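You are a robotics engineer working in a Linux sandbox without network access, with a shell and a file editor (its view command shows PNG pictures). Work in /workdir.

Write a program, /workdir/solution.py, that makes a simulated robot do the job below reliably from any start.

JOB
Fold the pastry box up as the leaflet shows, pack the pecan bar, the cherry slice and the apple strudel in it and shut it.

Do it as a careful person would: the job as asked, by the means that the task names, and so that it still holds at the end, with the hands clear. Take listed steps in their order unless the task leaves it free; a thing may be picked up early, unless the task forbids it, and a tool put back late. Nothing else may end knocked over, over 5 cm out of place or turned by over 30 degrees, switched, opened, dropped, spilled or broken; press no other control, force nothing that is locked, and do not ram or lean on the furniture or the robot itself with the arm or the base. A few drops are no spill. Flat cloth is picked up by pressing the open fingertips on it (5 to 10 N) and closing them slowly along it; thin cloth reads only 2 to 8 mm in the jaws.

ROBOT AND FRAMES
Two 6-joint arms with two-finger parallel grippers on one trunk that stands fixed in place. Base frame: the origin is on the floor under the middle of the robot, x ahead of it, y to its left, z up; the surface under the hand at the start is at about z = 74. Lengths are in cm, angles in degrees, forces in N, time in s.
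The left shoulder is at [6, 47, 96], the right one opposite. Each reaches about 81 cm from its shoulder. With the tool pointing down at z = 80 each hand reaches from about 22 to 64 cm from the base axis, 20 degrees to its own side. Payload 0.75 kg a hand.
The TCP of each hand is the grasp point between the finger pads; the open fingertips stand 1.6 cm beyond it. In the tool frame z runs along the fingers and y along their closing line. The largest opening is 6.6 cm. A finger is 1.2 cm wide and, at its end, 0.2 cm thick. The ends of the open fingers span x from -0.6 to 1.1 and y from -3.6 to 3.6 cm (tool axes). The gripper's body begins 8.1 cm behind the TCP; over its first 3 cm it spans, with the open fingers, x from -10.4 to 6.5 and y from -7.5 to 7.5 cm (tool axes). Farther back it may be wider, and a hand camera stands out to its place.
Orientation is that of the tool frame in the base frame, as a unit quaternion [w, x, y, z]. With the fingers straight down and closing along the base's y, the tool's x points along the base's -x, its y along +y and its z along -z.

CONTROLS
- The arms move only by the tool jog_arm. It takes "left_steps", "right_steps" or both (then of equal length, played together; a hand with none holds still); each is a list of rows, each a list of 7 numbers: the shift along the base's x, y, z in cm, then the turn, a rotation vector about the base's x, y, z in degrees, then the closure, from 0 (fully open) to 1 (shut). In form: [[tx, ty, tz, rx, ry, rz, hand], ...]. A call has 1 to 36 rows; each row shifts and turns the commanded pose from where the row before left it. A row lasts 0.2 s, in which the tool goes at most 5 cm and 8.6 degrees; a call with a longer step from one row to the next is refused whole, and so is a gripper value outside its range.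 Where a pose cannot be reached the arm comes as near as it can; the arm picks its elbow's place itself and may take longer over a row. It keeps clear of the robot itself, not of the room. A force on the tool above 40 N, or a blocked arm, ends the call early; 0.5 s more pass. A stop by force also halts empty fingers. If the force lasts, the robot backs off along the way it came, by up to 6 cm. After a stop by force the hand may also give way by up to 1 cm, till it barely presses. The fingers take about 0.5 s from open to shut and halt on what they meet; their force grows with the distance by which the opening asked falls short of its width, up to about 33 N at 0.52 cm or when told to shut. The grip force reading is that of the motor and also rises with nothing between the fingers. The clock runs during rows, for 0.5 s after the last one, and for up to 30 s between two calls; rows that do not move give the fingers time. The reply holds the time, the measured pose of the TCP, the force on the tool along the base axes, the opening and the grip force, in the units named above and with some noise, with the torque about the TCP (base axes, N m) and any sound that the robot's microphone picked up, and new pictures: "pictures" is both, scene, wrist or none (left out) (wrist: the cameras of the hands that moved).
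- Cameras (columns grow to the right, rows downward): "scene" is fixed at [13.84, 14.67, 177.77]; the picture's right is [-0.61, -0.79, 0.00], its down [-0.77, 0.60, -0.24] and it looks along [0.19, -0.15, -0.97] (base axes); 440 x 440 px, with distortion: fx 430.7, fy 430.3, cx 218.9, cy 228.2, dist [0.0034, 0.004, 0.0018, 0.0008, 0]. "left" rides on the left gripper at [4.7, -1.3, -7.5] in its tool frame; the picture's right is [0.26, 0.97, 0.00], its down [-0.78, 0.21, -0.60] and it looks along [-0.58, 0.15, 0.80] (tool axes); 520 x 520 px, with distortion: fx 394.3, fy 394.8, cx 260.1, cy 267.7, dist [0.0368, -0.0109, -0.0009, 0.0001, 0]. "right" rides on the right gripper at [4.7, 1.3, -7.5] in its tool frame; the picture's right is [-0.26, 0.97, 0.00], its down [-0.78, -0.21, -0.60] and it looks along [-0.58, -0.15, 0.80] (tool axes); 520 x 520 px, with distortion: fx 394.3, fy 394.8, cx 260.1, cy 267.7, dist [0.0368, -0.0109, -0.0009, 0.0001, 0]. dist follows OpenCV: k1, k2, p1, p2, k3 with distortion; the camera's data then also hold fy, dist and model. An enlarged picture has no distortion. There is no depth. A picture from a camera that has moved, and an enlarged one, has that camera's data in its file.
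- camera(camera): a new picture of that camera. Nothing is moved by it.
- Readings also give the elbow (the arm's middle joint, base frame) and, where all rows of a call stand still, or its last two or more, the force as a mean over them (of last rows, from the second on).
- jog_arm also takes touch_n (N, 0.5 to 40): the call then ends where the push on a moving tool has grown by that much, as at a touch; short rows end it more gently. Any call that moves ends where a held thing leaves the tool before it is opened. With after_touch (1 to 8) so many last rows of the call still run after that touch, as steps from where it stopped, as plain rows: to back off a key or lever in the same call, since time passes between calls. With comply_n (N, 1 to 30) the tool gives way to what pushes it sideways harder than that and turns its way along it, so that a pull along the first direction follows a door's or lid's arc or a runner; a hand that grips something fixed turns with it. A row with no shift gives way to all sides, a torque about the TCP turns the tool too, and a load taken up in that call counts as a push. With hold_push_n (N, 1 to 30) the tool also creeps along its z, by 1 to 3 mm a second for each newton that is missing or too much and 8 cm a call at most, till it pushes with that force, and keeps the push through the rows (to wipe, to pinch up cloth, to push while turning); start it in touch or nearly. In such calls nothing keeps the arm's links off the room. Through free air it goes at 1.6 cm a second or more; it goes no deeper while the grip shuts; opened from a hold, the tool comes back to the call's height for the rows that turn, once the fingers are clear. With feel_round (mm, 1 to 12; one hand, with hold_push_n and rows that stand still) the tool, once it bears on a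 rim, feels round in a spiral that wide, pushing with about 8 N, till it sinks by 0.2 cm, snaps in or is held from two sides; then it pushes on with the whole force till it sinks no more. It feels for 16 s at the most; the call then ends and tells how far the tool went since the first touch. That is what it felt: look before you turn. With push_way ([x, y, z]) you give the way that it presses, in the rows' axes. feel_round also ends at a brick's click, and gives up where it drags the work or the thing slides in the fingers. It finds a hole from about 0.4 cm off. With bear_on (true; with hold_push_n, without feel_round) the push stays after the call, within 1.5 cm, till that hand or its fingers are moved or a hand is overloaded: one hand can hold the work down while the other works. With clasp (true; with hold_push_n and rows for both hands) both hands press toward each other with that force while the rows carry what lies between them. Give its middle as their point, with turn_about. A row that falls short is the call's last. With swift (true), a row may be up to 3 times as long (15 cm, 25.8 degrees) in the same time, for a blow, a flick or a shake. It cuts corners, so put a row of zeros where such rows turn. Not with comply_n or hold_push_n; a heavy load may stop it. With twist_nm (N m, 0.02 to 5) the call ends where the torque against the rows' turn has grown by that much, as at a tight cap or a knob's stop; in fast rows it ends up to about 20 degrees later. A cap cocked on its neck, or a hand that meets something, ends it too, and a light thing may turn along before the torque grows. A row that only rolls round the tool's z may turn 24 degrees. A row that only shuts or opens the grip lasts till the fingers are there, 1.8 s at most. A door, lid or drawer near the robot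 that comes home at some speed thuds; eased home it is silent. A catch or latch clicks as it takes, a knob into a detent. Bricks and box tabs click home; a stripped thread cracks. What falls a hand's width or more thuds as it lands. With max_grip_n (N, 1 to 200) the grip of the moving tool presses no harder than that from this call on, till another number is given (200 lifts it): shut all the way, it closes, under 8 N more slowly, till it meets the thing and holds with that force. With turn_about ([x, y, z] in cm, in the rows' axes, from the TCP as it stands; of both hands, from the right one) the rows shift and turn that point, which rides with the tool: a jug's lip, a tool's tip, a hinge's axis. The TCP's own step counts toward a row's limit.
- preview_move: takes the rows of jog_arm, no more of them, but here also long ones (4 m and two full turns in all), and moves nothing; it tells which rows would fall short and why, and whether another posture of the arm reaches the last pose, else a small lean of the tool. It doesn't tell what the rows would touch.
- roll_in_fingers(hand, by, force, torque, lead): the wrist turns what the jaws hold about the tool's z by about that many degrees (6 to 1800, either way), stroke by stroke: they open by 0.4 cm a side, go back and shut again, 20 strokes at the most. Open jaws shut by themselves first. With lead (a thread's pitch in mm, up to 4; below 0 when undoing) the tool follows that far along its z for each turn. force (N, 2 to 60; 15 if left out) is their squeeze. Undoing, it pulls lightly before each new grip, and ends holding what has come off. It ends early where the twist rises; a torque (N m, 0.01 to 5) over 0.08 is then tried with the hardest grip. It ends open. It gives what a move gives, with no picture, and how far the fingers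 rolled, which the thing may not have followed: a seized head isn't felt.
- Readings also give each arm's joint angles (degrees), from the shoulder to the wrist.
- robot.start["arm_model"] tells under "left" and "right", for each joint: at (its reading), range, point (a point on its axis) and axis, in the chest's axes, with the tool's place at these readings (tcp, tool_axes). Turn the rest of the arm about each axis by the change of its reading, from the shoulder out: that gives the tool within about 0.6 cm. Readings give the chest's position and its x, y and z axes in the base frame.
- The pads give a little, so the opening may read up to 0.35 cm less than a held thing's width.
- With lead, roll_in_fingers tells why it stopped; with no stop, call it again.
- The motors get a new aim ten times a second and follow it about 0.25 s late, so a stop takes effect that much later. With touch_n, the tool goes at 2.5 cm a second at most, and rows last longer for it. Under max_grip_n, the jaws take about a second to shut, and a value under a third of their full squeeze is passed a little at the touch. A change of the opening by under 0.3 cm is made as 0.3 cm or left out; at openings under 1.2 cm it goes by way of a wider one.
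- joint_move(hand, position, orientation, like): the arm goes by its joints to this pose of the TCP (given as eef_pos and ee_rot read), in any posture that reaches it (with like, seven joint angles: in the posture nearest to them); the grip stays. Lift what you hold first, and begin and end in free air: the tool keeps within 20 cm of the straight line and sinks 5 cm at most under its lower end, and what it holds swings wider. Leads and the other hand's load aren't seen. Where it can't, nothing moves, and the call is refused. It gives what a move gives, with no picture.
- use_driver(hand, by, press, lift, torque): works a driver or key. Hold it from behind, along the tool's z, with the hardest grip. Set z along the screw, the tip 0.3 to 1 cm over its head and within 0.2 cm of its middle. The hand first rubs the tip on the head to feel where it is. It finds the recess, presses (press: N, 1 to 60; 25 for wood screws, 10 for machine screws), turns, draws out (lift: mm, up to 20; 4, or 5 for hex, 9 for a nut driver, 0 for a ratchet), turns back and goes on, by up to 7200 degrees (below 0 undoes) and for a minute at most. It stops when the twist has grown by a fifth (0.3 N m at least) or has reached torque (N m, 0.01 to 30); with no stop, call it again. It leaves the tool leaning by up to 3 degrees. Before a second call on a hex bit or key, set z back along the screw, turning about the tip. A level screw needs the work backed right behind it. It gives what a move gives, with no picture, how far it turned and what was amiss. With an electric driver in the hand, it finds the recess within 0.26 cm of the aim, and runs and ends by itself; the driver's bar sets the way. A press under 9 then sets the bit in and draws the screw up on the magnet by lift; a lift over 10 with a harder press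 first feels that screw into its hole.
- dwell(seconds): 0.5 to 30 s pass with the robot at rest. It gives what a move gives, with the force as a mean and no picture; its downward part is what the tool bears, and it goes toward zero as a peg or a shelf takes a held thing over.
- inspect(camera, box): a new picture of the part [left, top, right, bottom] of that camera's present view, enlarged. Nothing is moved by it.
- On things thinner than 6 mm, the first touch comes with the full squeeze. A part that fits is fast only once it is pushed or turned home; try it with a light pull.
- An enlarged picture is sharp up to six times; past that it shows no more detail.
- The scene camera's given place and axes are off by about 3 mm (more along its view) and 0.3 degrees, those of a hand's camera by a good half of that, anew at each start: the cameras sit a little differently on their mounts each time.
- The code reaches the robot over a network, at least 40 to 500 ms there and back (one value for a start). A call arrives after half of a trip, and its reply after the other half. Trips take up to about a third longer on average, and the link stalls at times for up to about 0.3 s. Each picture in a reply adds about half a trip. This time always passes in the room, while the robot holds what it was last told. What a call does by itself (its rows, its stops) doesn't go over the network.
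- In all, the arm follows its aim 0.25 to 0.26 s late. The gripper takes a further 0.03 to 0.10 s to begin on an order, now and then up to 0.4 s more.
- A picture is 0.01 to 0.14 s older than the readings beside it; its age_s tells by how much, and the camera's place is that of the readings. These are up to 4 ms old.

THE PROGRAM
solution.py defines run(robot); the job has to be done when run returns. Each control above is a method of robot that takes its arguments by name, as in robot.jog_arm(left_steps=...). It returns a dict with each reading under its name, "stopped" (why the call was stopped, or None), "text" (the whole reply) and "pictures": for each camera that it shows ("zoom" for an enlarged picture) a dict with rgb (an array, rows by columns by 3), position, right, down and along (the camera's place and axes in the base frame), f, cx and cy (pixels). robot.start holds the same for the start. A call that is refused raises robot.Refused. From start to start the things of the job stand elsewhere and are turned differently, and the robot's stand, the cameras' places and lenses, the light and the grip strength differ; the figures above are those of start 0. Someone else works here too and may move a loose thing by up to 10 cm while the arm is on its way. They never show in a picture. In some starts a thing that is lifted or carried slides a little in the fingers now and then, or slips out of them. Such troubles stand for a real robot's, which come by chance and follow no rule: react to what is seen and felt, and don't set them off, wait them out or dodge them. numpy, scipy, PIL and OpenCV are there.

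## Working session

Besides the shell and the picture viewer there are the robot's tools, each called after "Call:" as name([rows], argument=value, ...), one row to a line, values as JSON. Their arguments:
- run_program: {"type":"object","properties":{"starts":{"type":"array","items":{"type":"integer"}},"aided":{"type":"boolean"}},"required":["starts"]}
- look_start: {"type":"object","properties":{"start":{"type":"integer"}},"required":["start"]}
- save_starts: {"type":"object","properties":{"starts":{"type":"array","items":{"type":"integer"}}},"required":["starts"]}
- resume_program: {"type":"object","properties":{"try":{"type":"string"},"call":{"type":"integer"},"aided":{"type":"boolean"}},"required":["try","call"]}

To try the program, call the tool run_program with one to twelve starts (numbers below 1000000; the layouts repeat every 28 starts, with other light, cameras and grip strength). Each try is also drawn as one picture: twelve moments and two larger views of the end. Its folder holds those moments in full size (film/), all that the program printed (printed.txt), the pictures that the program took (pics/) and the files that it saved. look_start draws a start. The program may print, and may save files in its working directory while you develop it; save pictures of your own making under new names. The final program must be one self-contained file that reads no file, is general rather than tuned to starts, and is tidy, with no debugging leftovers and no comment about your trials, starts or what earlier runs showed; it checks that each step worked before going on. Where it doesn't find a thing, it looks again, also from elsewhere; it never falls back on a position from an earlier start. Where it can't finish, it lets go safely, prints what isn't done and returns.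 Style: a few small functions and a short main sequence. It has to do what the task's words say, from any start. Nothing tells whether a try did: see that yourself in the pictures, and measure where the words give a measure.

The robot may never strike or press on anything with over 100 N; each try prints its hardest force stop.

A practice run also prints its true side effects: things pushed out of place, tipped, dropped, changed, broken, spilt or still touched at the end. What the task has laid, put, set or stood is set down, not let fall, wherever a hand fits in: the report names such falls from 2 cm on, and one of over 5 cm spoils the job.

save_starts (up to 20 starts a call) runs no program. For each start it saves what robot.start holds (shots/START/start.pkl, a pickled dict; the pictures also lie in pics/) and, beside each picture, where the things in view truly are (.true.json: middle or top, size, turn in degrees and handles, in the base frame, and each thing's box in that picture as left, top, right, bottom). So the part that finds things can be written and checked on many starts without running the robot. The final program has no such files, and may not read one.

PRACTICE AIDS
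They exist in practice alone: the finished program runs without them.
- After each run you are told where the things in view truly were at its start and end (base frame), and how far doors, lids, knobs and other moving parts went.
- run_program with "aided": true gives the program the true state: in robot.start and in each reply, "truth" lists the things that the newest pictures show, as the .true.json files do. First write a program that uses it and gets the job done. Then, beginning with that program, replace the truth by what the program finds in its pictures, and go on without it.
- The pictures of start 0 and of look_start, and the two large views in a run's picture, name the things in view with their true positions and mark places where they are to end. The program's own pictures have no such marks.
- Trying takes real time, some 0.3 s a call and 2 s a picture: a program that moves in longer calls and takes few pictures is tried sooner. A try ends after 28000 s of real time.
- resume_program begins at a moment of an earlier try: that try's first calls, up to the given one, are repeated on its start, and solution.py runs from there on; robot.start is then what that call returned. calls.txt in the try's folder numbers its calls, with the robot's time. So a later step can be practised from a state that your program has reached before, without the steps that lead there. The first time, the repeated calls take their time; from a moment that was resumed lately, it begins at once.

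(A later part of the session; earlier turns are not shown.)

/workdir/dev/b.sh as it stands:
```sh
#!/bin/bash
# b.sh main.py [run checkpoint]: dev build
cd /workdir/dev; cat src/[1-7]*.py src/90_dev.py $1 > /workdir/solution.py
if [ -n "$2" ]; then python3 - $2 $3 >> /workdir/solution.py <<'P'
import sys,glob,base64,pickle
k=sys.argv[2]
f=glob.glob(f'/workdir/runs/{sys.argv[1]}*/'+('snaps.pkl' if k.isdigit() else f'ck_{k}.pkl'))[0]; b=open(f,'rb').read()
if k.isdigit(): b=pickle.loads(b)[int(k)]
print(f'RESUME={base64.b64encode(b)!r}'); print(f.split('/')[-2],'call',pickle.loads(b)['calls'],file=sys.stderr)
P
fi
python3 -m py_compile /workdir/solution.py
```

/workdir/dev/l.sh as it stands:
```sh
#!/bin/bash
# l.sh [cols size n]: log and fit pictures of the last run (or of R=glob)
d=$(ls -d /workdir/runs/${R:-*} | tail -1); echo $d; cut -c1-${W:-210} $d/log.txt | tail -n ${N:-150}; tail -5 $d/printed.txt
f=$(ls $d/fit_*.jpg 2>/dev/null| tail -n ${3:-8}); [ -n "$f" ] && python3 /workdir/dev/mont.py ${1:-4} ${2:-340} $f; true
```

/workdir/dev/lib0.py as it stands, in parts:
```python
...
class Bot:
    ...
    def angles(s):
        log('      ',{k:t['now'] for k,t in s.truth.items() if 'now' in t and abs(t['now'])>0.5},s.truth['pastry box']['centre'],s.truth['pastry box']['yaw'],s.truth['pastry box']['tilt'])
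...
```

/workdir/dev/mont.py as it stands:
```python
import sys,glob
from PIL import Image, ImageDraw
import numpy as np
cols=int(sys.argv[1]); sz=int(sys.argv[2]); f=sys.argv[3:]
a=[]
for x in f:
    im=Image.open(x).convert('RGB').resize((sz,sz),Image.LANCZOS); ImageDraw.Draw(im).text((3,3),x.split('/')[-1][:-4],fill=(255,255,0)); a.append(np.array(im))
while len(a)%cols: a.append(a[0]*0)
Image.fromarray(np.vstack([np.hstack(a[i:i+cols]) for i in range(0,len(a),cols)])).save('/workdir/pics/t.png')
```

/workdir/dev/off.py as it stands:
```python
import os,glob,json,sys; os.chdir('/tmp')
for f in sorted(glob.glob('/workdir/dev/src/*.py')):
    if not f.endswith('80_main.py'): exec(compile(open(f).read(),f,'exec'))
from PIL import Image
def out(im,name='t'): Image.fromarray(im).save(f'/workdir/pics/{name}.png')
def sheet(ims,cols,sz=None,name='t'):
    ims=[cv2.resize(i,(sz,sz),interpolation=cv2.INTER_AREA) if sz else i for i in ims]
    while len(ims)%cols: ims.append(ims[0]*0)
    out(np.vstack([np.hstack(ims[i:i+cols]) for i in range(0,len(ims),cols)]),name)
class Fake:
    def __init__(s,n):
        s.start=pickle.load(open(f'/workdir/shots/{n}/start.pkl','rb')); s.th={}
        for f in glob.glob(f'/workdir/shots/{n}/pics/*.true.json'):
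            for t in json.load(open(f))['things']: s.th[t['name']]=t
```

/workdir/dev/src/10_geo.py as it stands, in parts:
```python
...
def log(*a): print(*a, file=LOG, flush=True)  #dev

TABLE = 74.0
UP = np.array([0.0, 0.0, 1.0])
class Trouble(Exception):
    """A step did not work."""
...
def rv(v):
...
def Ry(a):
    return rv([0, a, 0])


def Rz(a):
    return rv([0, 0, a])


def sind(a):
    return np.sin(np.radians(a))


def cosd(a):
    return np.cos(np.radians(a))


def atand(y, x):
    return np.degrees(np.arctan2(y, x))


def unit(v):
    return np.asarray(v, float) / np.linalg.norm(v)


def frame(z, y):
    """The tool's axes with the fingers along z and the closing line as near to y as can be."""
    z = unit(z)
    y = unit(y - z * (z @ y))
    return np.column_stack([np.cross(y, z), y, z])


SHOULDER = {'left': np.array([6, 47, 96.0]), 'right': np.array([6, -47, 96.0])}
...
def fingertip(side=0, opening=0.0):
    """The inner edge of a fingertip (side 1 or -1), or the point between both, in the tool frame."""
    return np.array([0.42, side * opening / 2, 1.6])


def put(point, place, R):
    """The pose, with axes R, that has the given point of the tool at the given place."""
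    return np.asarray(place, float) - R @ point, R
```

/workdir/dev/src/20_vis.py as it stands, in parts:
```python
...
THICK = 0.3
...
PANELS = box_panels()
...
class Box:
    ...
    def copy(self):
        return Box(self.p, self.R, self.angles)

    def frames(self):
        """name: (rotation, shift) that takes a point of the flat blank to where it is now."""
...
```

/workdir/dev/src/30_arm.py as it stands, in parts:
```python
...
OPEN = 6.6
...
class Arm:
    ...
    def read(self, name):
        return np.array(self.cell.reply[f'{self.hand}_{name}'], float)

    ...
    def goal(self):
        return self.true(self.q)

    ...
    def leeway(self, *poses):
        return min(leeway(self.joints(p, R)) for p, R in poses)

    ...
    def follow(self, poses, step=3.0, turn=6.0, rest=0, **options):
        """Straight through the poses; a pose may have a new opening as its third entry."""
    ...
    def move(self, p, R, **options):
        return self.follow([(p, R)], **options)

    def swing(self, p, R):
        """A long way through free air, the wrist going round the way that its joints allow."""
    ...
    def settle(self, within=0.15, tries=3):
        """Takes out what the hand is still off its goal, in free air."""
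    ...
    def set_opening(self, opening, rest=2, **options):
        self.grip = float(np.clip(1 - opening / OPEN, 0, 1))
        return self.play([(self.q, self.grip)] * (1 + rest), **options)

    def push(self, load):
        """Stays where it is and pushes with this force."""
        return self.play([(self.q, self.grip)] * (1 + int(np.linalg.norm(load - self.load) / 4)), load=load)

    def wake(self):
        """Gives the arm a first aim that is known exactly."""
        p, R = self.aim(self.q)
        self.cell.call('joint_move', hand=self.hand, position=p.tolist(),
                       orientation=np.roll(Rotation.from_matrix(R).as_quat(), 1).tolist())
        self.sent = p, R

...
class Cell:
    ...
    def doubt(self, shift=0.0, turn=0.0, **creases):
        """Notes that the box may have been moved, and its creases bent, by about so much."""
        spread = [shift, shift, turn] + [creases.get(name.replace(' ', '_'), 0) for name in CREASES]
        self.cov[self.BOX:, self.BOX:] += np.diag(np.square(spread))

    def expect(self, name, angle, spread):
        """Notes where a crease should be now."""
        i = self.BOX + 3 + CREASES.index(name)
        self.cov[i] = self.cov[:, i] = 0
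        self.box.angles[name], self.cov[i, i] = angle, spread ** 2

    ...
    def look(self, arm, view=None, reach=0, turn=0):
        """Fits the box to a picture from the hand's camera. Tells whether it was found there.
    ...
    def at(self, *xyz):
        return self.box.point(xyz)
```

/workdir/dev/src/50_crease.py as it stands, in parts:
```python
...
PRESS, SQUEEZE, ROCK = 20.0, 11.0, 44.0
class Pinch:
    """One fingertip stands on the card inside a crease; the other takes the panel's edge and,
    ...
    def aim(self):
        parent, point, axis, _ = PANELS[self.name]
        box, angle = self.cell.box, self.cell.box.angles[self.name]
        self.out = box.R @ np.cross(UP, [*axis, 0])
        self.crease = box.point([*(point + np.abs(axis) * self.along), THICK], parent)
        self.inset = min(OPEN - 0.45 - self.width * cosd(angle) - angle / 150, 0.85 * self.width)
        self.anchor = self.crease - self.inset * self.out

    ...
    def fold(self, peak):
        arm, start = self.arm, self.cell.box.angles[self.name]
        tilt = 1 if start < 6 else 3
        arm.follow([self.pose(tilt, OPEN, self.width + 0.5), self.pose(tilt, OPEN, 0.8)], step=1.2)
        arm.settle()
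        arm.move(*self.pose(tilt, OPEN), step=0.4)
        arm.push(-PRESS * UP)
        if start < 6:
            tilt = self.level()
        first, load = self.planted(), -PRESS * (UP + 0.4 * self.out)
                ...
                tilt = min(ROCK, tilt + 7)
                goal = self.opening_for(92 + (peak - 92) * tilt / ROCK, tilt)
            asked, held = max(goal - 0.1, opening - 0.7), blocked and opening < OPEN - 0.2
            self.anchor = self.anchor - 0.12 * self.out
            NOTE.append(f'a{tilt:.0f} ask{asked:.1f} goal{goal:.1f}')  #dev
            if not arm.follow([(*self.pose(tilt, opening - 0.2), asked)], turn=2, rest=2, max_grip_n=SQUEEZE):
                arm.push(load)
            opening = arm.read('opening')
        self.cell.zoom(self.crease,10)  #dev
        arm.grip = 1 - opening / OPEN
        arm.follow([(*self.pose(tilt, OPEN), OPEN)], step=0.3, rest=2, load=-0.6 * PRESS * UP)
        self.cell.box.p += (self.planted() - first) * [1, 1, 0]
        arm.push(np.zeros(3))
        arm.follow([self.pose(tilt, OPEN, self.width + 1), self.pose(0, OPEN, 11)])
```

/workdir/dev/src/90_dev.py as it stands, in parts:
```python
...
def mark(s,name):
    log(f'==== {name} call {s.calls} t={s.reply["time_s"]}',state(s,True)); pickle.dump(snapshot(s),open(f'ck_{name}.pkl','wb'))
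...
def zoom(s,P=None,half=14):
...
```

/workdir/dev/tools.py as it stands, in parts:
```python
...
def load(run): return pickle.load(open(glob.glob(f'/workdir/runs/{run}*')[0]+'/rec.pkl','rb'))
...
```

```bash
cd /workdir/dev; ./l.sh 4 340 12 | grep -E 'ask|look|====|inset|stop|Err|line|=[0-9]' | cut -c1-150
```

```text
 78   look5 q=0.60 115 [75, 115, 114, 115] step [-0.2 -0.4  1.1  0.2  0.1 -0. ] err [0.7 1.2 1.9] 
 82   look6 q=0.77 58 [16, 58, 58, 57] step [-0.2  0.   0.4  0.9 -0.2 -0. ] err [1.1 1.1 0.6] 
==== flap call 82 t=150.2 left=74.9 @46.0,20.7,16
inset 2.450016748176323
94l -0.3,31.0,0.3 e-0.2,0.1,0.2 F1,9,25 w6.40/6 a-3 ask5.9 goal2.6  
95l -0.3,30.5,0.7 e-0.3,-0.1,0.2 F-5,9,17 w5.95/7 a4 ask5.7 goal2.6 flap=11.2 
96l -0.3,30.5,0.7 e-0.3,0.2,0.2 F-7,10,24 w5.92/10 a4 ask5.2 goal2.6  
97l -0.2,30.3,1.1 e-0.2,0.3,0.2 F-6,11,23 w5.82/9 a11 ask5.2 goal2.4 flap=23.0 
98l -0.3,30.2,1.4 e-0.2,0.4,0.2 F-7,11,25 w5.66/9 a18 ask5.1 goal2.2 flap=34.6 
99l -0.3,29.9,1.7 e-0.2,0.4,0.3 F-6,12,28 w5.44/9 a25 ask5.0 goal2.0 flap=46.5 
100l -0.3,29.6,1.9 e-0.3,0.5,0.2 F-5,11,24 w5.15/10 a32 ask4.7 goal1.6 flap=58.5 
101l -0.3,29.3,2.1 e-0.2,0.5,0.3 F-4,11,24 w4.80/8 a39 ask4.5 goal1.2 flap=70.2 
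102l -0.3,29.0,2.2 e-0.2,0.7,0.3 F-4,11,25 w4.54/10 a44 ask4.1 goal0.9 flap=78.0 
104l -0.1,29.1,2.8 e-0.1,0.1,0.2 F-0,0,6 w6.46/0  flap=39.2 @46.4,19.9,16 
107   look7 q=0.72 87 [78, 87, 87, 87] step [ 0.  -0.   0.9 -0.1 -0.  -0. ] err [1.4 1.1 1.4] flap=42±1(39)
inset 3.1095856791973753
115l -0.3,30.1,0.6 e-0.3,-0.1,0.2 F-4,8,26 w5.82/0 a3 ask5.9 goal3.2  
116l -0.3,29.7,0.6 e-0.3,0.1,0.2 F-8,10,27 w5.06/0 a3 ask5.1 goal3.2 flap=55.2 
117l -0.3,29.3,0.6 e-0.3,0.1,0.2 F-7,10,27 w4.22/0 a3 ask4.4 goal3.2 flap=69.4 
118l -0.3,29.0,0.6 e-0.3,0.4,0.2 F-6,11,26 w3.52/0 a3 ask3.5 goal3.2 flap=80.8 
119l -0.3,28.8,0.6 e-0.3,0.7,0.2 F-9,12,29 w3.20/1 a3 ask3.1 goal3.2 flap=86.0 
120l -0.2,28.4,0.8 e-0.2,0.6,0.2 F-9,14,30 w3.07/0 a10 ask3.0 goal3.1 flap=96.8 
121l -0.2,28.2,0.9 e-0.2,0.6,0.2 F-8,13,29 w2.78/0 a17 ask2.8 goal2.9 flap=112.4 
122l -0.2,27.9,1.0 e-0.2,0.6,0.2 F-7,13,28 w2.34/0 a24 ask2.5 goal2.6 flap=129.9 
123l -0.3,27.6,1.0 e-0.2,0.7,0.2 F-7,13,26 w1.86/0 a31 ask2.1 goal2.2 flap=143.3 
124l -0.3,27.4,0.9 e-0.2,0.8,0.1 F-7,13,27 w1.25/0 a38 ask1.6 goal1.7 flap=155.9 
125l -0.3,27.1,0.8 e-0.2,0.9,0.2 F-6,13,26 w0.83/0 a44 ask1.1 goal1.2 flap=164.3 
127l -0.0,28.3,2.8 e-0.0,0.1,0.2 F3,-3,10 w6.43/0  flap=91.7 @46.8,18.9,16 
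130   look8 q=0.75 89 [45, 89, 89, 89] step [ 0.   0.  -0.6  0.1  0.1  0. ] err [1.4 1.1 0.9] 
134   look9 q=0.67 199 [198, 198, 199, 199] step [-0.  -0.3 -0.2 -0.1  0.1 -0. ] err [1.3 1.2 0.7] 
==== left wing call 134 t=232.5 flap=91.7 left=74.8 @46.8,18.8,16
inset 2.4500097670256786
148l -9.0,22.3,0.3 e-0.4,0.3,0.3 F-11,3,22 w6.02/4 a-4 ask5.9 goal2.6  
149l -8.7,22.2,0.3 e-0.5,0.2,0.3 F-15,6,30 w5.47/4 a-4 ask5.3 goal2.6  
150l -8.5,22.2,0.4 e-0.7,0.2,0.2 F-16,6,30 w5.44/9 a-4 ask4.8 goal2.6  
151l -8.3,22.2,0.7 e-0.7,0.2,0.3 F-17,5,31 w5.41/9 a3 ask4.7 goal2.6 LW=11.1 
152l -8.2,22.2,1.0 e-0.7,0.2,0.3 F-18,5,32 w5.31/10 a10 ask4.7 goal2.5 LW=22.1 
153l -8.1,22.2,1.3 e-0.8,0.2,0.2 F-17,5,31 w5.18/10 a17 ask4.6 goal2.3 LW=33.1 
154l -7.9,22.2,1.6 e-0.9,0.2,0.3 F-15,4,30 w5.02/10 a24 ask4.5 goal2.0 LW=44.0 
155l -7.6,22.2,1.8 e-0.9,0.2,0.2 F-16,4,32 w4.80/9 a31 ask4.3 goal1.7 LW=54.5 
156l -7.3,22.2,2.0 e-1.0,0.2,0.2 F-16,4,31 w4.54/9 a38 ask4.1 goal1.3 LW=65.1 
157l -7.0,22.2,2.1 e-1.1,0.2,0.2 F-14,5,29 w4.29/10 a44 ask3.8 goal0.9 LW=74.6 
159l -7.4,22.2,2.8 e-0.7,0.1,0.1 F4,-1,11 w6.40/0  LW=37.1 
162   look10 q=0.68 244 [195, 243, 244, 243] step [ 0.  -0.1 -1.1  0.1  0.1  0. ] err [1.3 1.3 1.7] 
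inset 2.9739742199205588
170l -8.5,22.4,0.7 e-0.4,0.3,0.2 F-14,3,24 w5.98/0 a3 ask5.9 goal3.1  
171l -8.1,22.4,0.7 e-0.5,0.3,0.2 F-13,4,24 w5.34/3 a3 ask5.3 goal3.1 LW=38.0 
172l -8.0,22.3,0.7 e-0.7,0.3,0.2 F-17,6,29 w5.31/9 a3 ask4.6 goal3.1 LW=38.7 
173l -7.6,22.3,0.9 e-0.6,0.3,0.2 F-13,2,25 w4.70/2 a10 ask4.6 goal3.0 LW=58.9 
174l -7.6,22.3,0.9 e-0.9,0.3,0.2 F-18,5,31 w4.61/9 a10 ask4.0 goal3.0 LW=60.5 
175l -7.1,22.3,1.1 e-0.7,0.3,0.1 F-15,4,25 w3.78/0 a17 ask3.9 goal2.8 LW=82.0 
176l -6.7,22.4,0.9 e-0.8,0.3,0.1 F-16,3,26 w2.98/0 a17 ask3.1 goal2.8 LW=95.5 
177l -6.3,22.3,0.9 e-0.9,0.3,0.1 F-17,4,27 w2.53/0 a17 ask2.7 goal2.8 LW=102.4 
178l -6.1,22.3,1.0 e-1.0,0.3,0.2 F-18,5,28 w2.46/0 a24 ask2.3 goal2.4 LW=109.5 
179l -5.8,22.3,1.0 e-1.0,0.3,0.1 F-16,5,25 w1.98/0 a31 ask2.0 goal2.1 LW=123.9 
180l -5.3,22.3,0.9 e-0.9,0.2,0.0 F-14,3,23 w1.34/0 a38 ask1.5 goal1.6 LW=144.1 
181l -5.0,22.3,0.7 e-1.0,0.2,-0.0 F-15,3,22 w0.90/0 a44 ask1.0 goal1.1 LW=157.8 @47.9,18.5,14 
183l -6.4,22.2,2.7 e-0.5,0.2,0.1 F2,-0,9 w6.43/0  LW=87.0 
186   look11 q=0.66 241 [151, 241, 235, 236] step [-0.  -0.1 -1.1 -0.   0.   0. ] err [1.4 1.3 1.6] 
==== end call 186 t 315.2 flap=91.6 left=74.6 LW=87.0 @48.3,18.5,13
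```

View /workdir/pics/t.png

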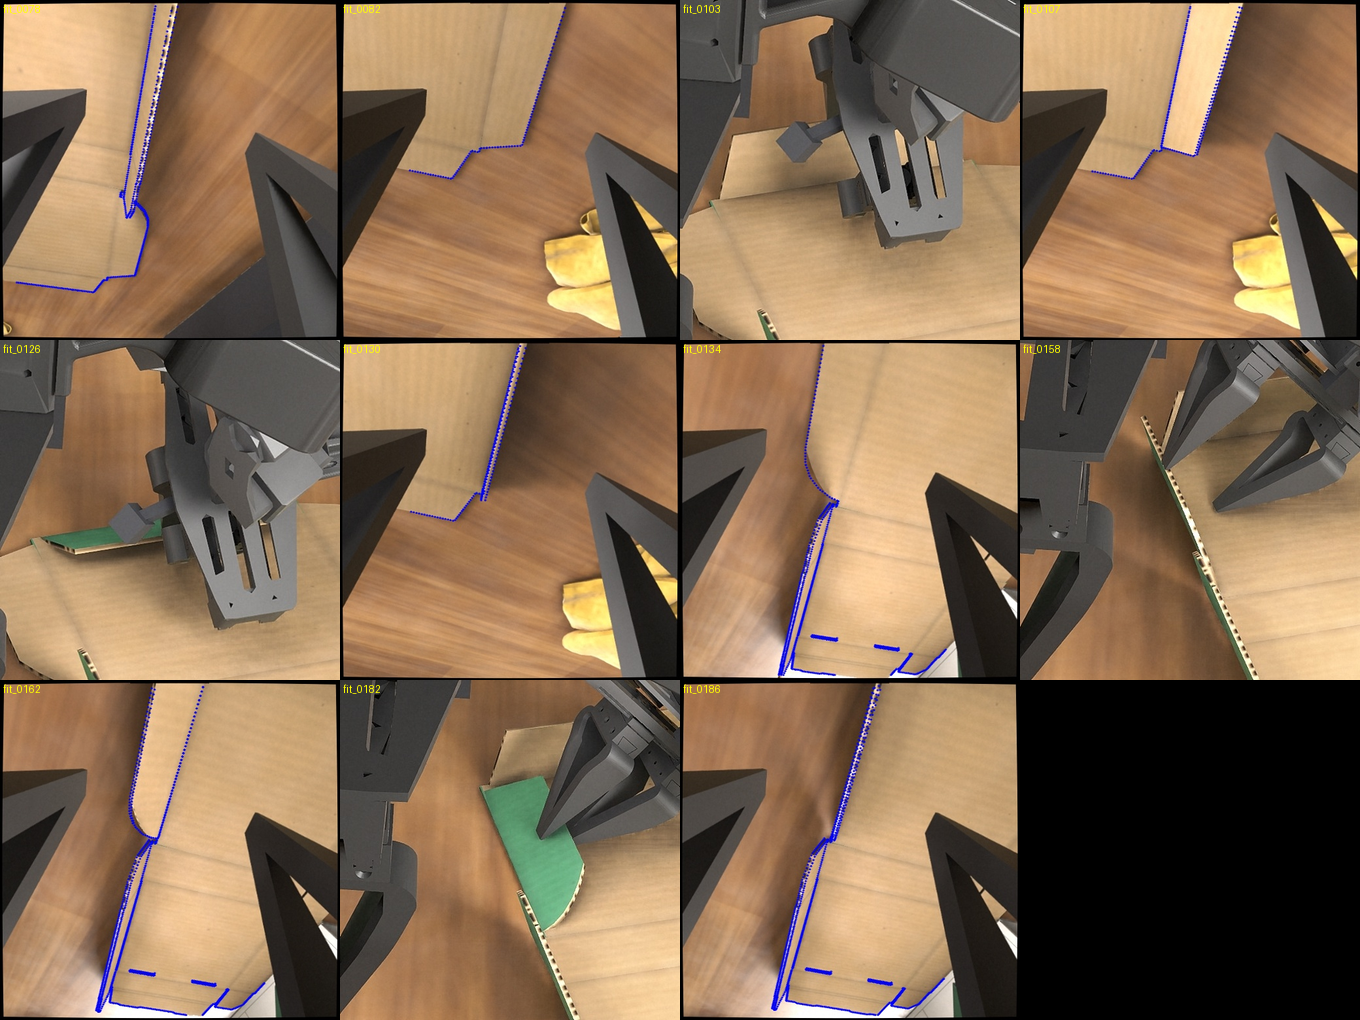

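```bash
cd /workdir/dev; cat > t.py <<'P'
exec(open('/workdir/dev/off.py').read())
def rect(c,yaw,a,b): return np.float32([c+(Rz(yaw)@[i*a,j*b,0])[:2] for i,j in((1,1),(-1,1),(-1,-1),(1,-1))])
for n in range(28):
    f=Fake(n); b=f.th['pastry box']; P=[f.th.get(k) for k in('pecan bar','cherry slice','apple strudel')]
    if None in P: print(n,'missing',b['centre']); continue
    C=np.array([p['centre'][:2] for p in P]); c=C.mean(0); d=C[np.argmax(C@[1,0.3])]-C[np.argmin(C@[1,0.3])]
    u,s,vt=np.linalg.svd(C-c); yaw=atand(vt[0,1],vt[0,0]); tray=rect(c,yaw,12,8)
    x=float(np.clip(b['centre'][0],37.5,43)); r=[]
    for L,hw in((18.7,9.6),(9.1,8.6)):
        for y in np.arange(25,-25,-.5):
            if cv2.intersectConvexConvex(tray,np.float32([(x-hw-1,y-L-1.5),(x+hw+1,y-L-1.5),(x+hw+1,y+30),(x-hw-1,y+30)]))[0]>0: break
        r.append(y)
    L=f.th.get('box leaflet')
    print(n,b['centre'][:2],b['yaw'],'tray',c.round(0),round(yaw%180),'x',x,'ymin',r,'reach',np.hypot(*(C-[6,-47]).T).round(0),'leaf',L and (L['centre'][:2],L['yaw']))
P
python3 t.py
```

```text
0 [35.0, 13.6] 14.0 tray [ 42. -20.] 14 x 37.5 ymin [np.float64(10.0), np.float64(0.5)] reach [52. 46. 39.] leaf None
1 [47.7, 18.9] 6.0 tray [ 57. -15.] 2 x 43.0 ymin [np.float64(12.5), np.float64(3.0)] reach [67. 60. 54.] leaf None
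2 [39.3, 11.8] -11.0 tray [ 37. -23.] 166 x 39.3 ymin [np.float64(7.0), np.float64(-3.0)] reach [44. 39. 35.] leaf None
3 [40.9, 9.1] -43.0 tray [ 52. -32.] 41 x 40.9 ymin [np.float64(-1.5), np.float64(-12.0)] reach [55. 48. 42.] leaf None
4 [31.2, 8.5] -6.0 tray [ 50. -25.] 4 x 37.5 ymin [np.float64(3.5), np.float64(-6.5)] reach [42. 49. 56.] leaf None
5 [41.4, 11.9] -32.0 tray [ 47. -30.] 15 x 41.4 ymin [np.float64(-1.0), np.float64(-11.0)] reach [52. 45. 37.] leaf None
6 [31.8, 20.1] 21.0 tray [ 39. -17.] 12 x 37.5 ymin [np.float64(13.0), np.float64(3.0)] reach [38. 44. 51.] leaf None
7 [50.9, 16.6] 3.0 tray [ 60. -19.] 57 x 43.0 ymin [np.float64(6.5), np.float64(-4.5)] reach [54. 61. 67.] leaf None
8 [46.2, 12.1] 19.0 tray [ 35. -23.] 128 x 43.0 ymin [np.float64(11.5), np.float64(2.0)] reach [38. 38. 39.] leaf None
9 [30.5, 15.8] -11.0 tray [ 45. -27.] 134 x 37.5 ymin [np.float64(7.5), np.float64(-2.5)] reach [42. 44. 46.] leaf None
10 [43.9, -1.4] -16.0 tray [ 42. -33.] 156 x 43.0 ymin [np.float64(-1.0), np.float64(-11.0)] reach [34. 39. 44.] leaf None
11 [35.3, 18.9] -12.0 tray [ 32. -24.] 18 x 37.5 ymin [np.float64(7.0), np.float64(-2.5)] reach [42. 35. 28.] leaf None
12 [46.0, 18.5] -2.0 tray [ 38. -16.] 134 x 43.0 ymin [np.float64(18.0), np.float64(8.5)] reach [45. 44. 45.] leaf None
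13 [33.3, 20.6] 25.0 tray [ 33. -16.] 61 x 37.5 ymin [np.float64(18.5), np.float64(9.0)] reach [48. 41. 34.] leaf None
14 [35.8, 18.8] -17.0 tray [ 32. -22.] 24 x 37.5 ymin [np.float64(10.5), np.float64(1.0)] reach [43. 36. 29.] leaf None
15 [40.1, 19.1] 15.0 tray [ 44. -27.] 115 x 40.1 ymin [np.float64(7.0), np.float64(-2.5)] reach [43. 43. 44.] leaf None
16 [47.1, 17.1] -10.0 tray [ 52. -27.] 127 x 43.0 ymin [np.float64(7.5), np.float64(-2.0)] reach [50. 51. 53.] leaf None
17 [46.7, 4.0] 13.0 tray [ 48. -28.] 30 x 43.0 ymin [np.float64(4.5), np.float64(-5.5)] reach [38. 46. 53.] leaf None
18 [46.8, 10.8] -16.0 tray [ 36. -22.] 14 x 43.0 ymin [np.float64(8.5), np.float64(-1.0)] reach [32. 39. 46.] leaf None
19 [36.5, 18.1] -6.0 tray [ 42. -11.] 166 x 37.5 ymin [np.float64(19.5), np.float64(9.5)] reach [47. 51. 55.] leaf None
20 [44.8, 4.4] -11.0 tray [ 33. -35.] 113 x 43.0 ymin [np.float64(-0.5), np.float64(-10.0)] reach [30. 30. 31.] leaf None
21 [50.7, 11.6] -6.0 tray [ 47. -24.] 54 x 43.0 ymin [np.float64(11.0), np.float64(1.0)] reach [54. 47. 41.] leaf None
22 [46.6, 20.1] 27.0 tray [ 46. -22.] 165 x 43.0 ymin [np.float64(9.5), np.float64(-0.5)] reach [43. 47. 53.] leaf None
23 [33.5, 3.5] 16.0 tray [ 37. -33.] 53 x 37.5 ymin [np.float64(1.5), np.float64(-8.5)] reach [41. 34. 28.] leaf None
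24 [49.0, 17.8] -20.0 tray [ 48. -26.] 117 x 43.0 ymin [np.float64(8.5), np.float64(-1.0)] reach [47. 47. 47.] leaf None
25 [36.2, 15.9] 14.0 tray [ 51. -20.] 90 x 37.5 ymin [np.float64(12.0), np.float64(2.0)] reach [56. 52. 49.] leaf None
26 [46.4, 1.3] 0.0 tray [ 50. -29.] 163 x 43.0 ymin [np.float64(2.5), np.float64(-7.0)] reach [53. 47. 42.] leaf None
27 [30.4, 7.1] -17.0 tray [ 37. -41.] 157 x 37.5 ymin [np.float64(-9.0), np.float64(-18.5)] reach [26. 32. 38.] leaf None
```

```bash
cd /workdir/dev; cat > src/40_fold.py <<'P'
# ---------------------------------------------------------------- looking and travelling
SAFE = TABLE + 14
AHEAD, LEFT = np.eye(3)[:2]


def travel(arm, p, R, height=SAFE):
    """Up, across and down to the pose."""
    p0, R0 = arm.goal()
    if p0[2] < height - 1:
        arm.move(np.array([*p0[:2], height]), R0)
    arm.swing(np.array([*p[:2], max(p[2], height)]), R)
    if p[2] < height:
        arm.move(p, R)


def homeward(arm, point):
    return unit((SHOULDER[arm.hand] - point) * [1, 1, 0])


def leaning(arm, point, closing, toward, tilt):
    """Tool axes: leaning by tilt toward a direction, the hand's flat side facing its shoulder."""
    R = frame(-UP * cosd(tilt) - toward * sind(tilt), closing)
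    return R if np.cross(R[:, 1], -UP) @ homeward(arm, point) > 0 else R @ Rz(180)


def posture(arm, points, closing, toward=None, least=0):
    """The most upright tool axes with which the fingertips reach all the points with ease."""
    toward = homeward(arm, points[0]) if toward is None else toward
    for tilt in range(least, 54, 2):
        R = leaning(arm, points[0], closing, toward, tilt)
        if arm.leeway(*[put(fingertip(), p, R) for p in points]) > 20:
            return R
    raise Trouble(f'the {arm.hand} hand cannot reach')


def overlook(point, heading, distance, lean=15):
    """A pose from which the hand's camera, turned toward heading, has the point in its clear middle."""
    R = Rz(heading) @ Ry(lean) @ frame(-UP, LEFT)
    return put(np.array([4.7, 0, -7.5]) + distance * unit([-0.45, 0, 0.89]), point, R)


def survey(arm, point, distance=30, veer=0):
    """Takes the open hand to where its camera has a good view of the point."""
    heading = atand(*-homeward(arm, point)[1::-1]) + veer
    lean = next((a for a in range(15, -30, -3) if arm.leeway(overlook(point, heading, distance, a)) > 15), -30)
    p, R = overlook(point, heading, distance, lean)
    travel(arm, p + UP * max(0, TABLE + 11 - p[2]), R)
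    if arm.read('opening') < OPEN - 0.4:
        arm.set_opening(OPEN)


def find_blank(cell):
    arm = cell.left
    for place, heading in (((40, 20), -10), ((38, 22), -60), ((45, 10), 20)):
        travel(arm, *overlook([*place, TABLE], heading, 42))
        if cell.look(arm, reach=22, turn=60):
            return
    raise Trouble('the box blank was not found')


def locate(cell, arm):
    """Updates the box from where the hand is. If it is not where it was, seeks it; then tells False."""
    cell.doubt(0.1, 0.2)
    if cell.look(arm):
        return True
    for veer in (0, -35, 35):
        survey(arm, cell.at(0, 3, 0), 38, veer)
        if cell.look(arm, reach=13, turn=32):
            return False
    raise Trouble('the box was lost from sight')


def inspect(cell, arm, x, y, distance=28, veer=0):
    """Looks at this part of the box."""
    for _ in range(3):
        survey(arm, cell.at(x, y, 2), distance, veer)
        if locate(cell, arm):
            return
    raise Trouble('the box cannot be made out')


def park(arm):
    s = 1 if arm.hand == 'left' else -1
    travel(arm, np.array([30.0, 34 * s, 102]), leaning(arm, np.array([30.0, 34 * s, 0]), LEFT, AHEAD, 0))


# ---------------------------------------------------------------- moving and holding the box
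def press_on(arm, point, R, force):
    """Sets the shut fingertips on the point and pushes down."""
    travel(arm, *put(fingertip(), point + 8 * UP, R))
    arm.set_opening(0.2, max_grip_n=SQUEEZE)
    arm.move(*put(fingertip(), point + UP, R), step=1.5)
    arm.settle(0.25)
    arm.move(*put(fingertip(), point, R), step=0.4)
    arm.push(-force * UP)


def lift_off(arm, height=9):
    arm.push(np.zeros(3))
    p, R = arm.goal()
    arm.move(p + height * UP, R, step=1.5)


def slide(cell, place):
    """Drags the blank, unturned, with a fingertip."""
    arm, start = cell.left, cell.at(0, 11, THICK)
    shift = (place - cell.box.p) * [1, 1, 0]
    R = posture(arm, [start, start + shift], cell.box.R[:, 0])
    press_on(arm, start, R, 10)
    arm.move(*put(fingertip(), start + shift, R), step=0.8, load=-10 * UP + 4 * unit(shift))
    lift_off(arm)
    cell.box.p += shift
    cell.doubt(1, 4)


def carry(cell, place, yaw=0.0):
    """Takes the box by its left side and slides it to the place, turned by yaw."""
    arm, box = cell.left, cell.box
    grasp = np.array([-8.4, 3, 3.0])
    spot = box.point([-11.2, 3, THICK / 2], 'left')
    end = Rz(yaw) @ grasp + place
    R = posture(arm, [spot, end], box.R[:, 0], box.R[:, 1])
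    turn = Rz(yaw) @ box.R.T
    travel(arm, *put(fingertip(), spot + 8 * UP, R))
    arm.follow([(*put(fingertip(), spot + 3 * UP, R), 4), put(fingertip(), spot, R)], step=1)
    arm.set_opening(0, 3, max_grip_n=15)
    gripped = arm.read('opening') > 0.1
    arm.move(*put(fingertip(), spot + 0.4 * UP, R))
    arm.move(*put(fingertip(), end + 0.3 * UP, turn @ R), step=1, turn=2.5, rest=1)
    arm.set_opening(4)
    lift_off(arm)
    arm.set_opening(OPEN, 0)
    box.p, box.R = np.array(place, float), Rz(yaw)
    cell.doubt(1, 3, left=2)


def hold(cell, arm):
    """Holds the base down from this arm's own end of the box."""
    s = 1 if arm.hand == 'left' else -1
    point = cell.at(0, 6 * s, THICK)
    toward = unit(s * cell.box.R[:, 1] + homeward(arm, point))
    press_on(arm, point, posture(arm, [point], cell.box.R[:, 0], toward, 28), 14)
P
cat >> src/50_crease.py <<'P'


def crease(cell, name, along, width, peak, enough):
    """Folds a panel over, as often as it takes till it stays at enough degrees."""
    arm, best = cell.left, 0
    for _ in range(8):
        angle = cell.box.angles[name] + (name == 'inner') * cell.box.angles['top']
        if angle >= enough:
            return
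        pinch = Pinch(cell, name, along, width)
        if np.linalg.norm(arm.goal()[0] - pinch.pose(0, OPEN, 11)[0]) > 4:
            travel(arm, *pinch.pose(0, OPEN, 11))
            if not locate(cell, arm):
                continue
            pinch.aim()
        pinch.fold(peak)
        cell.doubt(0.8, 2.5)
        if name == 'inner':
            cell.expect('top', cell.box.angles['top'] + 8, 6)
            cell.expect('inner', cell.box.angles['inner'] + 8, 6)
        else:
            cell.expect(name, min(angle + 25, 0.56 * peak), 18)
        locate(cell, arm)
    raise Trouble(f'the {name} panel does not stay up')
P
python3 - <<'P'
s=open('/workdir/dev/src/50_crease.py').read()
s=s.replace("""        parent, point, axis, _ = PANELS[self.name]
        box, angle = self.cell.box, self.cell.box.angles[self.name]
""","""        parent, point, axis, _ = PANELS['top' if self.name == 'inner' else self.name]
        box = self.cell.box
        self.angle = angle = box.angles[self.name] + (self.name == 'inner') * box.angles['top']
""").replace("arm, start = self.arm, self.cell.box.angles[self.name]","arm, start = self.arm, self.angle").replace("        self.cell.zoom(self.crease,10)  #dev\n","")
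open('/workdir/dev/src/50_crease.py','w').write(s)
P
cat > src/60_walls.py <<'P'


# ---------------------------------------------------------------- the ears and the front wall
def fold_ear(cell, arm, name, peak):
    """Sweeps an ear round with the shut fingers while the other hand holds the base."""
    box = cell.box.copy()
    corner = np.sign(PANELS[name][3][0]) * [12.72, 12.0 if 'front' in name else 11.6]
    rims = []
    for angle in np.linspace(box.angles[name] - 22, peak, 12):
        box.angles[name] = angle
        rims.append((box.point([*corner, 0], name), -box.frames()[name][0][:, 2]))
    R = posture(arm, [rim - 2 * UP + out for rim, out in rims], box.R[:, 0])
    tips = [rim + 2.2 * R[:, 2] + out * max(1.1, 0.4 - 2.2 * out @ R[:, 2]) for rim, out in rims]
    travel(arm, *put(fingertip(), tips[0] + 6 * UP, R), height=TABLE + 11)
    arm.set_opening(0.2, 1)
    arm.move(*put(fingertip(), tips[0], R), step=1)
    arm.follow([put(fingertip(), tip, R) for tip in tips[1:]], step=0.7, rest=2)
    arm.follow([put(fingertip(), tip, R) for tip in tips[-2:3:-1]], step=1.2)
    arm.move(*put(fingertip(), tips[4] + 7 * UP, R), step=1.5)
    cell.expect(name, 0.52 * peak, 14)
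    cell.doubt(0.3, 1.5, **{PANELS[name][0]: 3})


def fold_ears(cell, arm, holder, end, peak, enough):
    names = [f'{side} {end} ear' for side in ('left', 'right')]
    for attempt in range(4):
        short = [name for name in names if cell.box.angles[name] < enough]
        if not short:
            return
        if not holder.load.any():
            hold(cell, holder)
            inspect(cell, arm, 0, 9 if end == 'back' else -9)
        for name in short:
            fold_ear(cell, arm, name, peak + 10 * attempt)
        inspect(cell, arm, 0, 9 if end == 'back' else -9)
    raise Trouble(f'the {end} ears do not stay in')


def roll_front(cell):
    """The leading finger lifts the front and rolls it over the ears; the other backs the wall."""
    arm, box = cell.right, cell.box.copy()
    X, Y = box.R[:, 0], box.R[:, 1]
    edge = box.point([0, -18.4, 0], 'inner')
    low = np.array([*edge[:2], TABLE + 0.7])
    stations = [(low - 1.5 * Y + 6 * UP, 25, 0.3), (low - 1.5 * Y, 25, 0.3), (low + 1.2 * Y, 30, 0.3)]
    top, inner = box.angles['top'], box.angles['inner']
    for front, roll, tilt, opening in ((12, 16, 30, 0.3), (30, 18, 30, 3), (50, 24, 30, 5.5), (70, 30, 30, 5.5),
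                                       (88, 36, 32, 5.1), (90, 46, 31, 4.4), (90, 55, 28, 3.9), (90, 64, 23, 3.3),
                                       (90, 72, 17, 2.7), (90, 81, 9, 1.9), (90, 90, 0, 1.0)):
        box.angles.update(front=front, top=max(top, roll), inner=max(inner, roll))
        stations.append((box.point([0, -16.7, 0], 'inner'), tilt, opening))
    for aside in range(0, 46, 3):
        upright = leaning(arm, edge, Y, -X, aside)
        lead = fingertip(np.sign(upright[:, 1] @ Y), 1) * [0, 1, 0]
        poses = [(*put(fingertip() + opening * lead, tip, rv(tilt * X) @ upright), opening)
                 for tip, tilt, opening in stations]
        if arm.leeway(*[pose[:2] for pose in poses]) > 15:
            break
    log('aside',aside)  #dev
    travel(arm, *poses[0][:2], height=TABLE + 11)
    arm.set_opening(0.3, 1, max_grip_n=200)
    arm.follow(poses[1:2], step=1)
    arm.settle()
    for pose in poses[2:]:  #dev
        arm.follow([pose], step=0.5, turn=2)  #dev
        if pose[2]>3 or pose is poses[-1]: cell.zoom(cell.at(0,-9,2),11) if cell.calls%3==0 else 0  #dev
    arm.set_opening(0.6, 3)
    cell.zoom(cell.at(0,-9,2),11)  #dev
    arm.set_opening(4)
    lift_off(arm)
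P
cat > m1.py <<'P'
def main(cell):
    L,Rr=cell.left,cell.right
    cell.verbose=0
    Rr.wake()
    carry(cell,np.array([40,13,TABLE])); inspect(cell,L,0,0); cell.mark('carried')
    crease(cell,'right',3,4.5,134,70); cell.mark('right')
    crease(cell,'inner',0,5.0,100,16); cell.mark('inner')
    park(L)
    inspect(cell,Rr,0,-5,34); inspect(cell,Rr,0,-8,24,30); cell.mark('calibrated')
    cell.verbose=1
    fold_ears(cell,L,Rr,'back',150,66); cell.mark('back ears')
P
./b.sh m1.py 032 77; sed -i 's/^    Rr.wake()/    Rr.wake(); cell.box.p+=2.5*cell.box.R[:,0]; cell.expect("left",75,3); cell.look(L)/' m1.py; ./b.sh m1.py 032 77
```

```text
032_start15 call 77
032_start15 call 77
```

Call:
resume_program(try="032_start15", call=77, aided=true)

```text
start 15: the program ran to its end; ended at 255 s after 66 calls; force stops 0; side effects: bake box is still touched; bake box right side is still touched; picture: runs/034_start15/film.png
truly, at the start (base frame, cm): pastry box middle [40.1, 19.1, 74.1], turned 15.0 degrees; pecan bar middle [47.5, -34.0, 75.6], turned 115.0 degrees; pastry box inside top [40.1, 19.3, 74.3], turned 15.0 degrees; cherry slice middle [44.4, -27.3, 75.5], turned 115.0 degrees; apple strudel middle [41.2, -20.6, 75.8], turned 113.0 degrees; pastry box front wall middle [42.9, 8.3, 74.1], turned to -0.0 degrees (shut 90.0, open 0.0); pastry box left side middle [29.8, 16.4, 74.1], turned to 0.0 degrees (shut 90.0, open 0.0); pastry box wall top middle [43.6, 5.8, 74.1], turned to -0.0 degrees (shut 90.0, open 0.0); pastry box left front ear middle [32.7, 5.4, 74.1], turned to -0.0 degrees (shut 90.0, open 0.0); pastry box inner wall middle [44.2, 3.3, 74.1], turned to -0.0 degrees (shut 90.0, open 0.0); pastry box right side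 middle [50.4, 21.8, 74.1], turned to 0.0 degrees (shut 90.0, open 0.0); pastry box back wall middle [37.3, 29.9, 74.1], turned to -0.0 degrees (shut 90.0, open 0.0); pastry box right front ear middle [53.3, 10.7, 74.1], turned to -0.0 degrees (shut 90.0, open 0.0); pastry box left back ear middle [27.0, 27.2, 74.1], turned to 0.0 degrees (shut 90.0, open 0.0); pastry box right back ear middle [47.6, 32.5, 74.1], turned to 0.0 degrees (shut 90.0, open 0.0); pastry box lid middle [34.6, 40.2, 74.1], turned to 0.0 degrees (shut 90.0, open 0.0)
truly, at the end (base frame, cm): pastry box middle [33.8, 11.6, 74.1], turned -2.0 degrees; pecan bar middle [47.5, -34.0, 75.6], turned 115.0 degrees; pastry box inside top [33.8, 11.8, 74.3], turned -2.0 degrees; cherry slice middle [44.4, -27.3, 75.5], turned 115.0 degrees; apple strudel middle [41.2, -20.6, 75.8], turned 113.0 degrees; pastry box right side middle [44.1, 11.3, 75.4], turned to 32.9 degrees (shut 90.0, open 0.0); pastry box right back ear middle [44.4, 22.4, 75.4], turned to 0.5 degrees (shut 90.0, open 0.0); pastry box back wall middle [34.1, 22.8, 74.1], turned to 0.0 degrees (shut 90.0, open 0.0); pastry box right front ear middle [43.8, -0.1, 75.4], turned to 0.1 degrees (shut 90.0, open 0.0); pastry box front wall middle [33.5, 0.4, 74.2], turned to 0.2 degrees (shut 90.0, open 0.0); pastry box right lid wing middle [44.1, 33.5, 74.2], turned to 0.1 degrees (shut 90.0, open 0.0); pastry box left side middle [24.8, 11.9, 76.3], turned to 74.3 degrees (shut 90.0, open 0.0); pastry box wall top middle [33.4, -2.1, 74.2], turned to -0.0 degrees (shut 90.0, open 0.0); pastry box left back ear middle [25.1, 23.0, 76.3], turned to -1.2 degrees (shut 90.0, open 0.0); pastry box lid middle [34.4, 33.4, 74.2], turned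 to -0.0 degrees (shut 90.0, open 0.0); pastry box inner wall middle [33.3, -4.7, 74.2], turned to -0.0 degrees (shut 90.0, open 0.0)
truly, parts that move: pastry box front wall turns from 90 (shut) to 0 (open) degrees: -0 at the start, -0 to 0.2 on the way, 0.2 at the end; pastry box left side turns from 90 (shut) to 0 (open) degrees: 0 at the start, 0 to 89 on the way, 74.3 at the end; pastry box wall top turns from 90 (shut) to 0 (open) degrees: -0 at the start, -0 to -0 on the way, -0 at the end; pastry box left front ear turns from 90 (shut) to 0 (open) degrees: -0 at the start, -1.2 to -0 on the way, -1.1 at the end; pastry box inner wall turns from 90 (shut) to 0 (open) degrees: -0 at the start, -0 to -0 on the way, -0 at the end; pastry box right side turns from 90 (shut) to 0 (open) degrees: 0 at the start, 0 to 35.4 on the way, 32.9 at the end; pastry box back wall turns from 90 (shut) to 0 (open) degrees: -0 at the start, -0.3 to 0.1 on the way, 0 at the end; pastry box right front ear turns from 90 (shut) to 0 (open) degrees: -0 at the start, -0 to 0.1 on the way, 0.1 at the end
```

```bash
cd /workdir/dev; ./l.sh 5 272 20 | cut -c1-190
```

```text
/workdir/runs/034_start15
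 79   look5 q=0.60 116 [73, 115, 115, 116] step [-0.2 -0.4  1.1  0.2  0.1 -0. ] err [0.7 1.2 1.8] 
 92   look6 q=0.79 201 [198, 201, 201, 201] step [ 0.3 -0.4  0.4  0.2 -0.5  0.1] err [1.1 0.7 1.3] 
==== carried call 92 t=169.8 left=75.0 @39.1,11.7,-2
 95   look7 q=0.80 156 [156, 156, 156, 156] step [-0.1 -0.   0.1  0.1 -0.2  0. ] err [1.3 0.6 0.9] 
113   look8 q=0.82 182 [121, 182, 182, 182] step [ 0.  -0.   0.2  0.1 -0.1  0. ] err [1.3 0.5 1.1] right=5±3(4)
130   look9 q=0.78 173 [115, 173, 173, 173] step [-0.  -0.   0.2 -0.6  0.2  0. ] err [1.3 0.7 1.3] right=12±3(15)
Traceback (most recent call last):
  File "solution.py", line 1042, in run
    try: main(cell)
         ~~~~^^^^^^
  File "solution.py", line 1051, in main
    crease(cell,'right',3,4.5,134,70); cell.mark('right')
    ~~~~~~^^^^^^^^^^^^^^^^^^^^^^^^^^^
  File "solution.py", line 900, in crease
    pinch.fold(peak)
    ~~~~~~~~~~^^^^^^
  File "solution.py", line 877, in fold
    if not arm.follow([(*self.pose(tilt, opening - 0.2), asked)], turn=2, rest=2, max_grip_n=SQUEEZE):
           ~~~~~~~~~~^^^^^^^^^^^^^^^^^^^^^^^^^^^^^^^^^^^^^^^^^^^^^^^^^^^^^^^^^^^^^^^^^^^^^^^^^^^^^^^^
  File "solution.py", line 512, in follow
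    return self.play(path + path[-1:] * rest, **options)
           ~~~~~~~~~^^^^^^^^^^^^^^^^^^^^^^^^^^^^^^^^^^^^
  File "solution.py", line 517, in play
    raise Trouble(f'the {self.hand} hand cannot reach')
<run_path>.Trouble: the left hand cannot reach

==== end call 143 t 255.0 left=74.3 right=33.0 @33.8,11.6,-2
```

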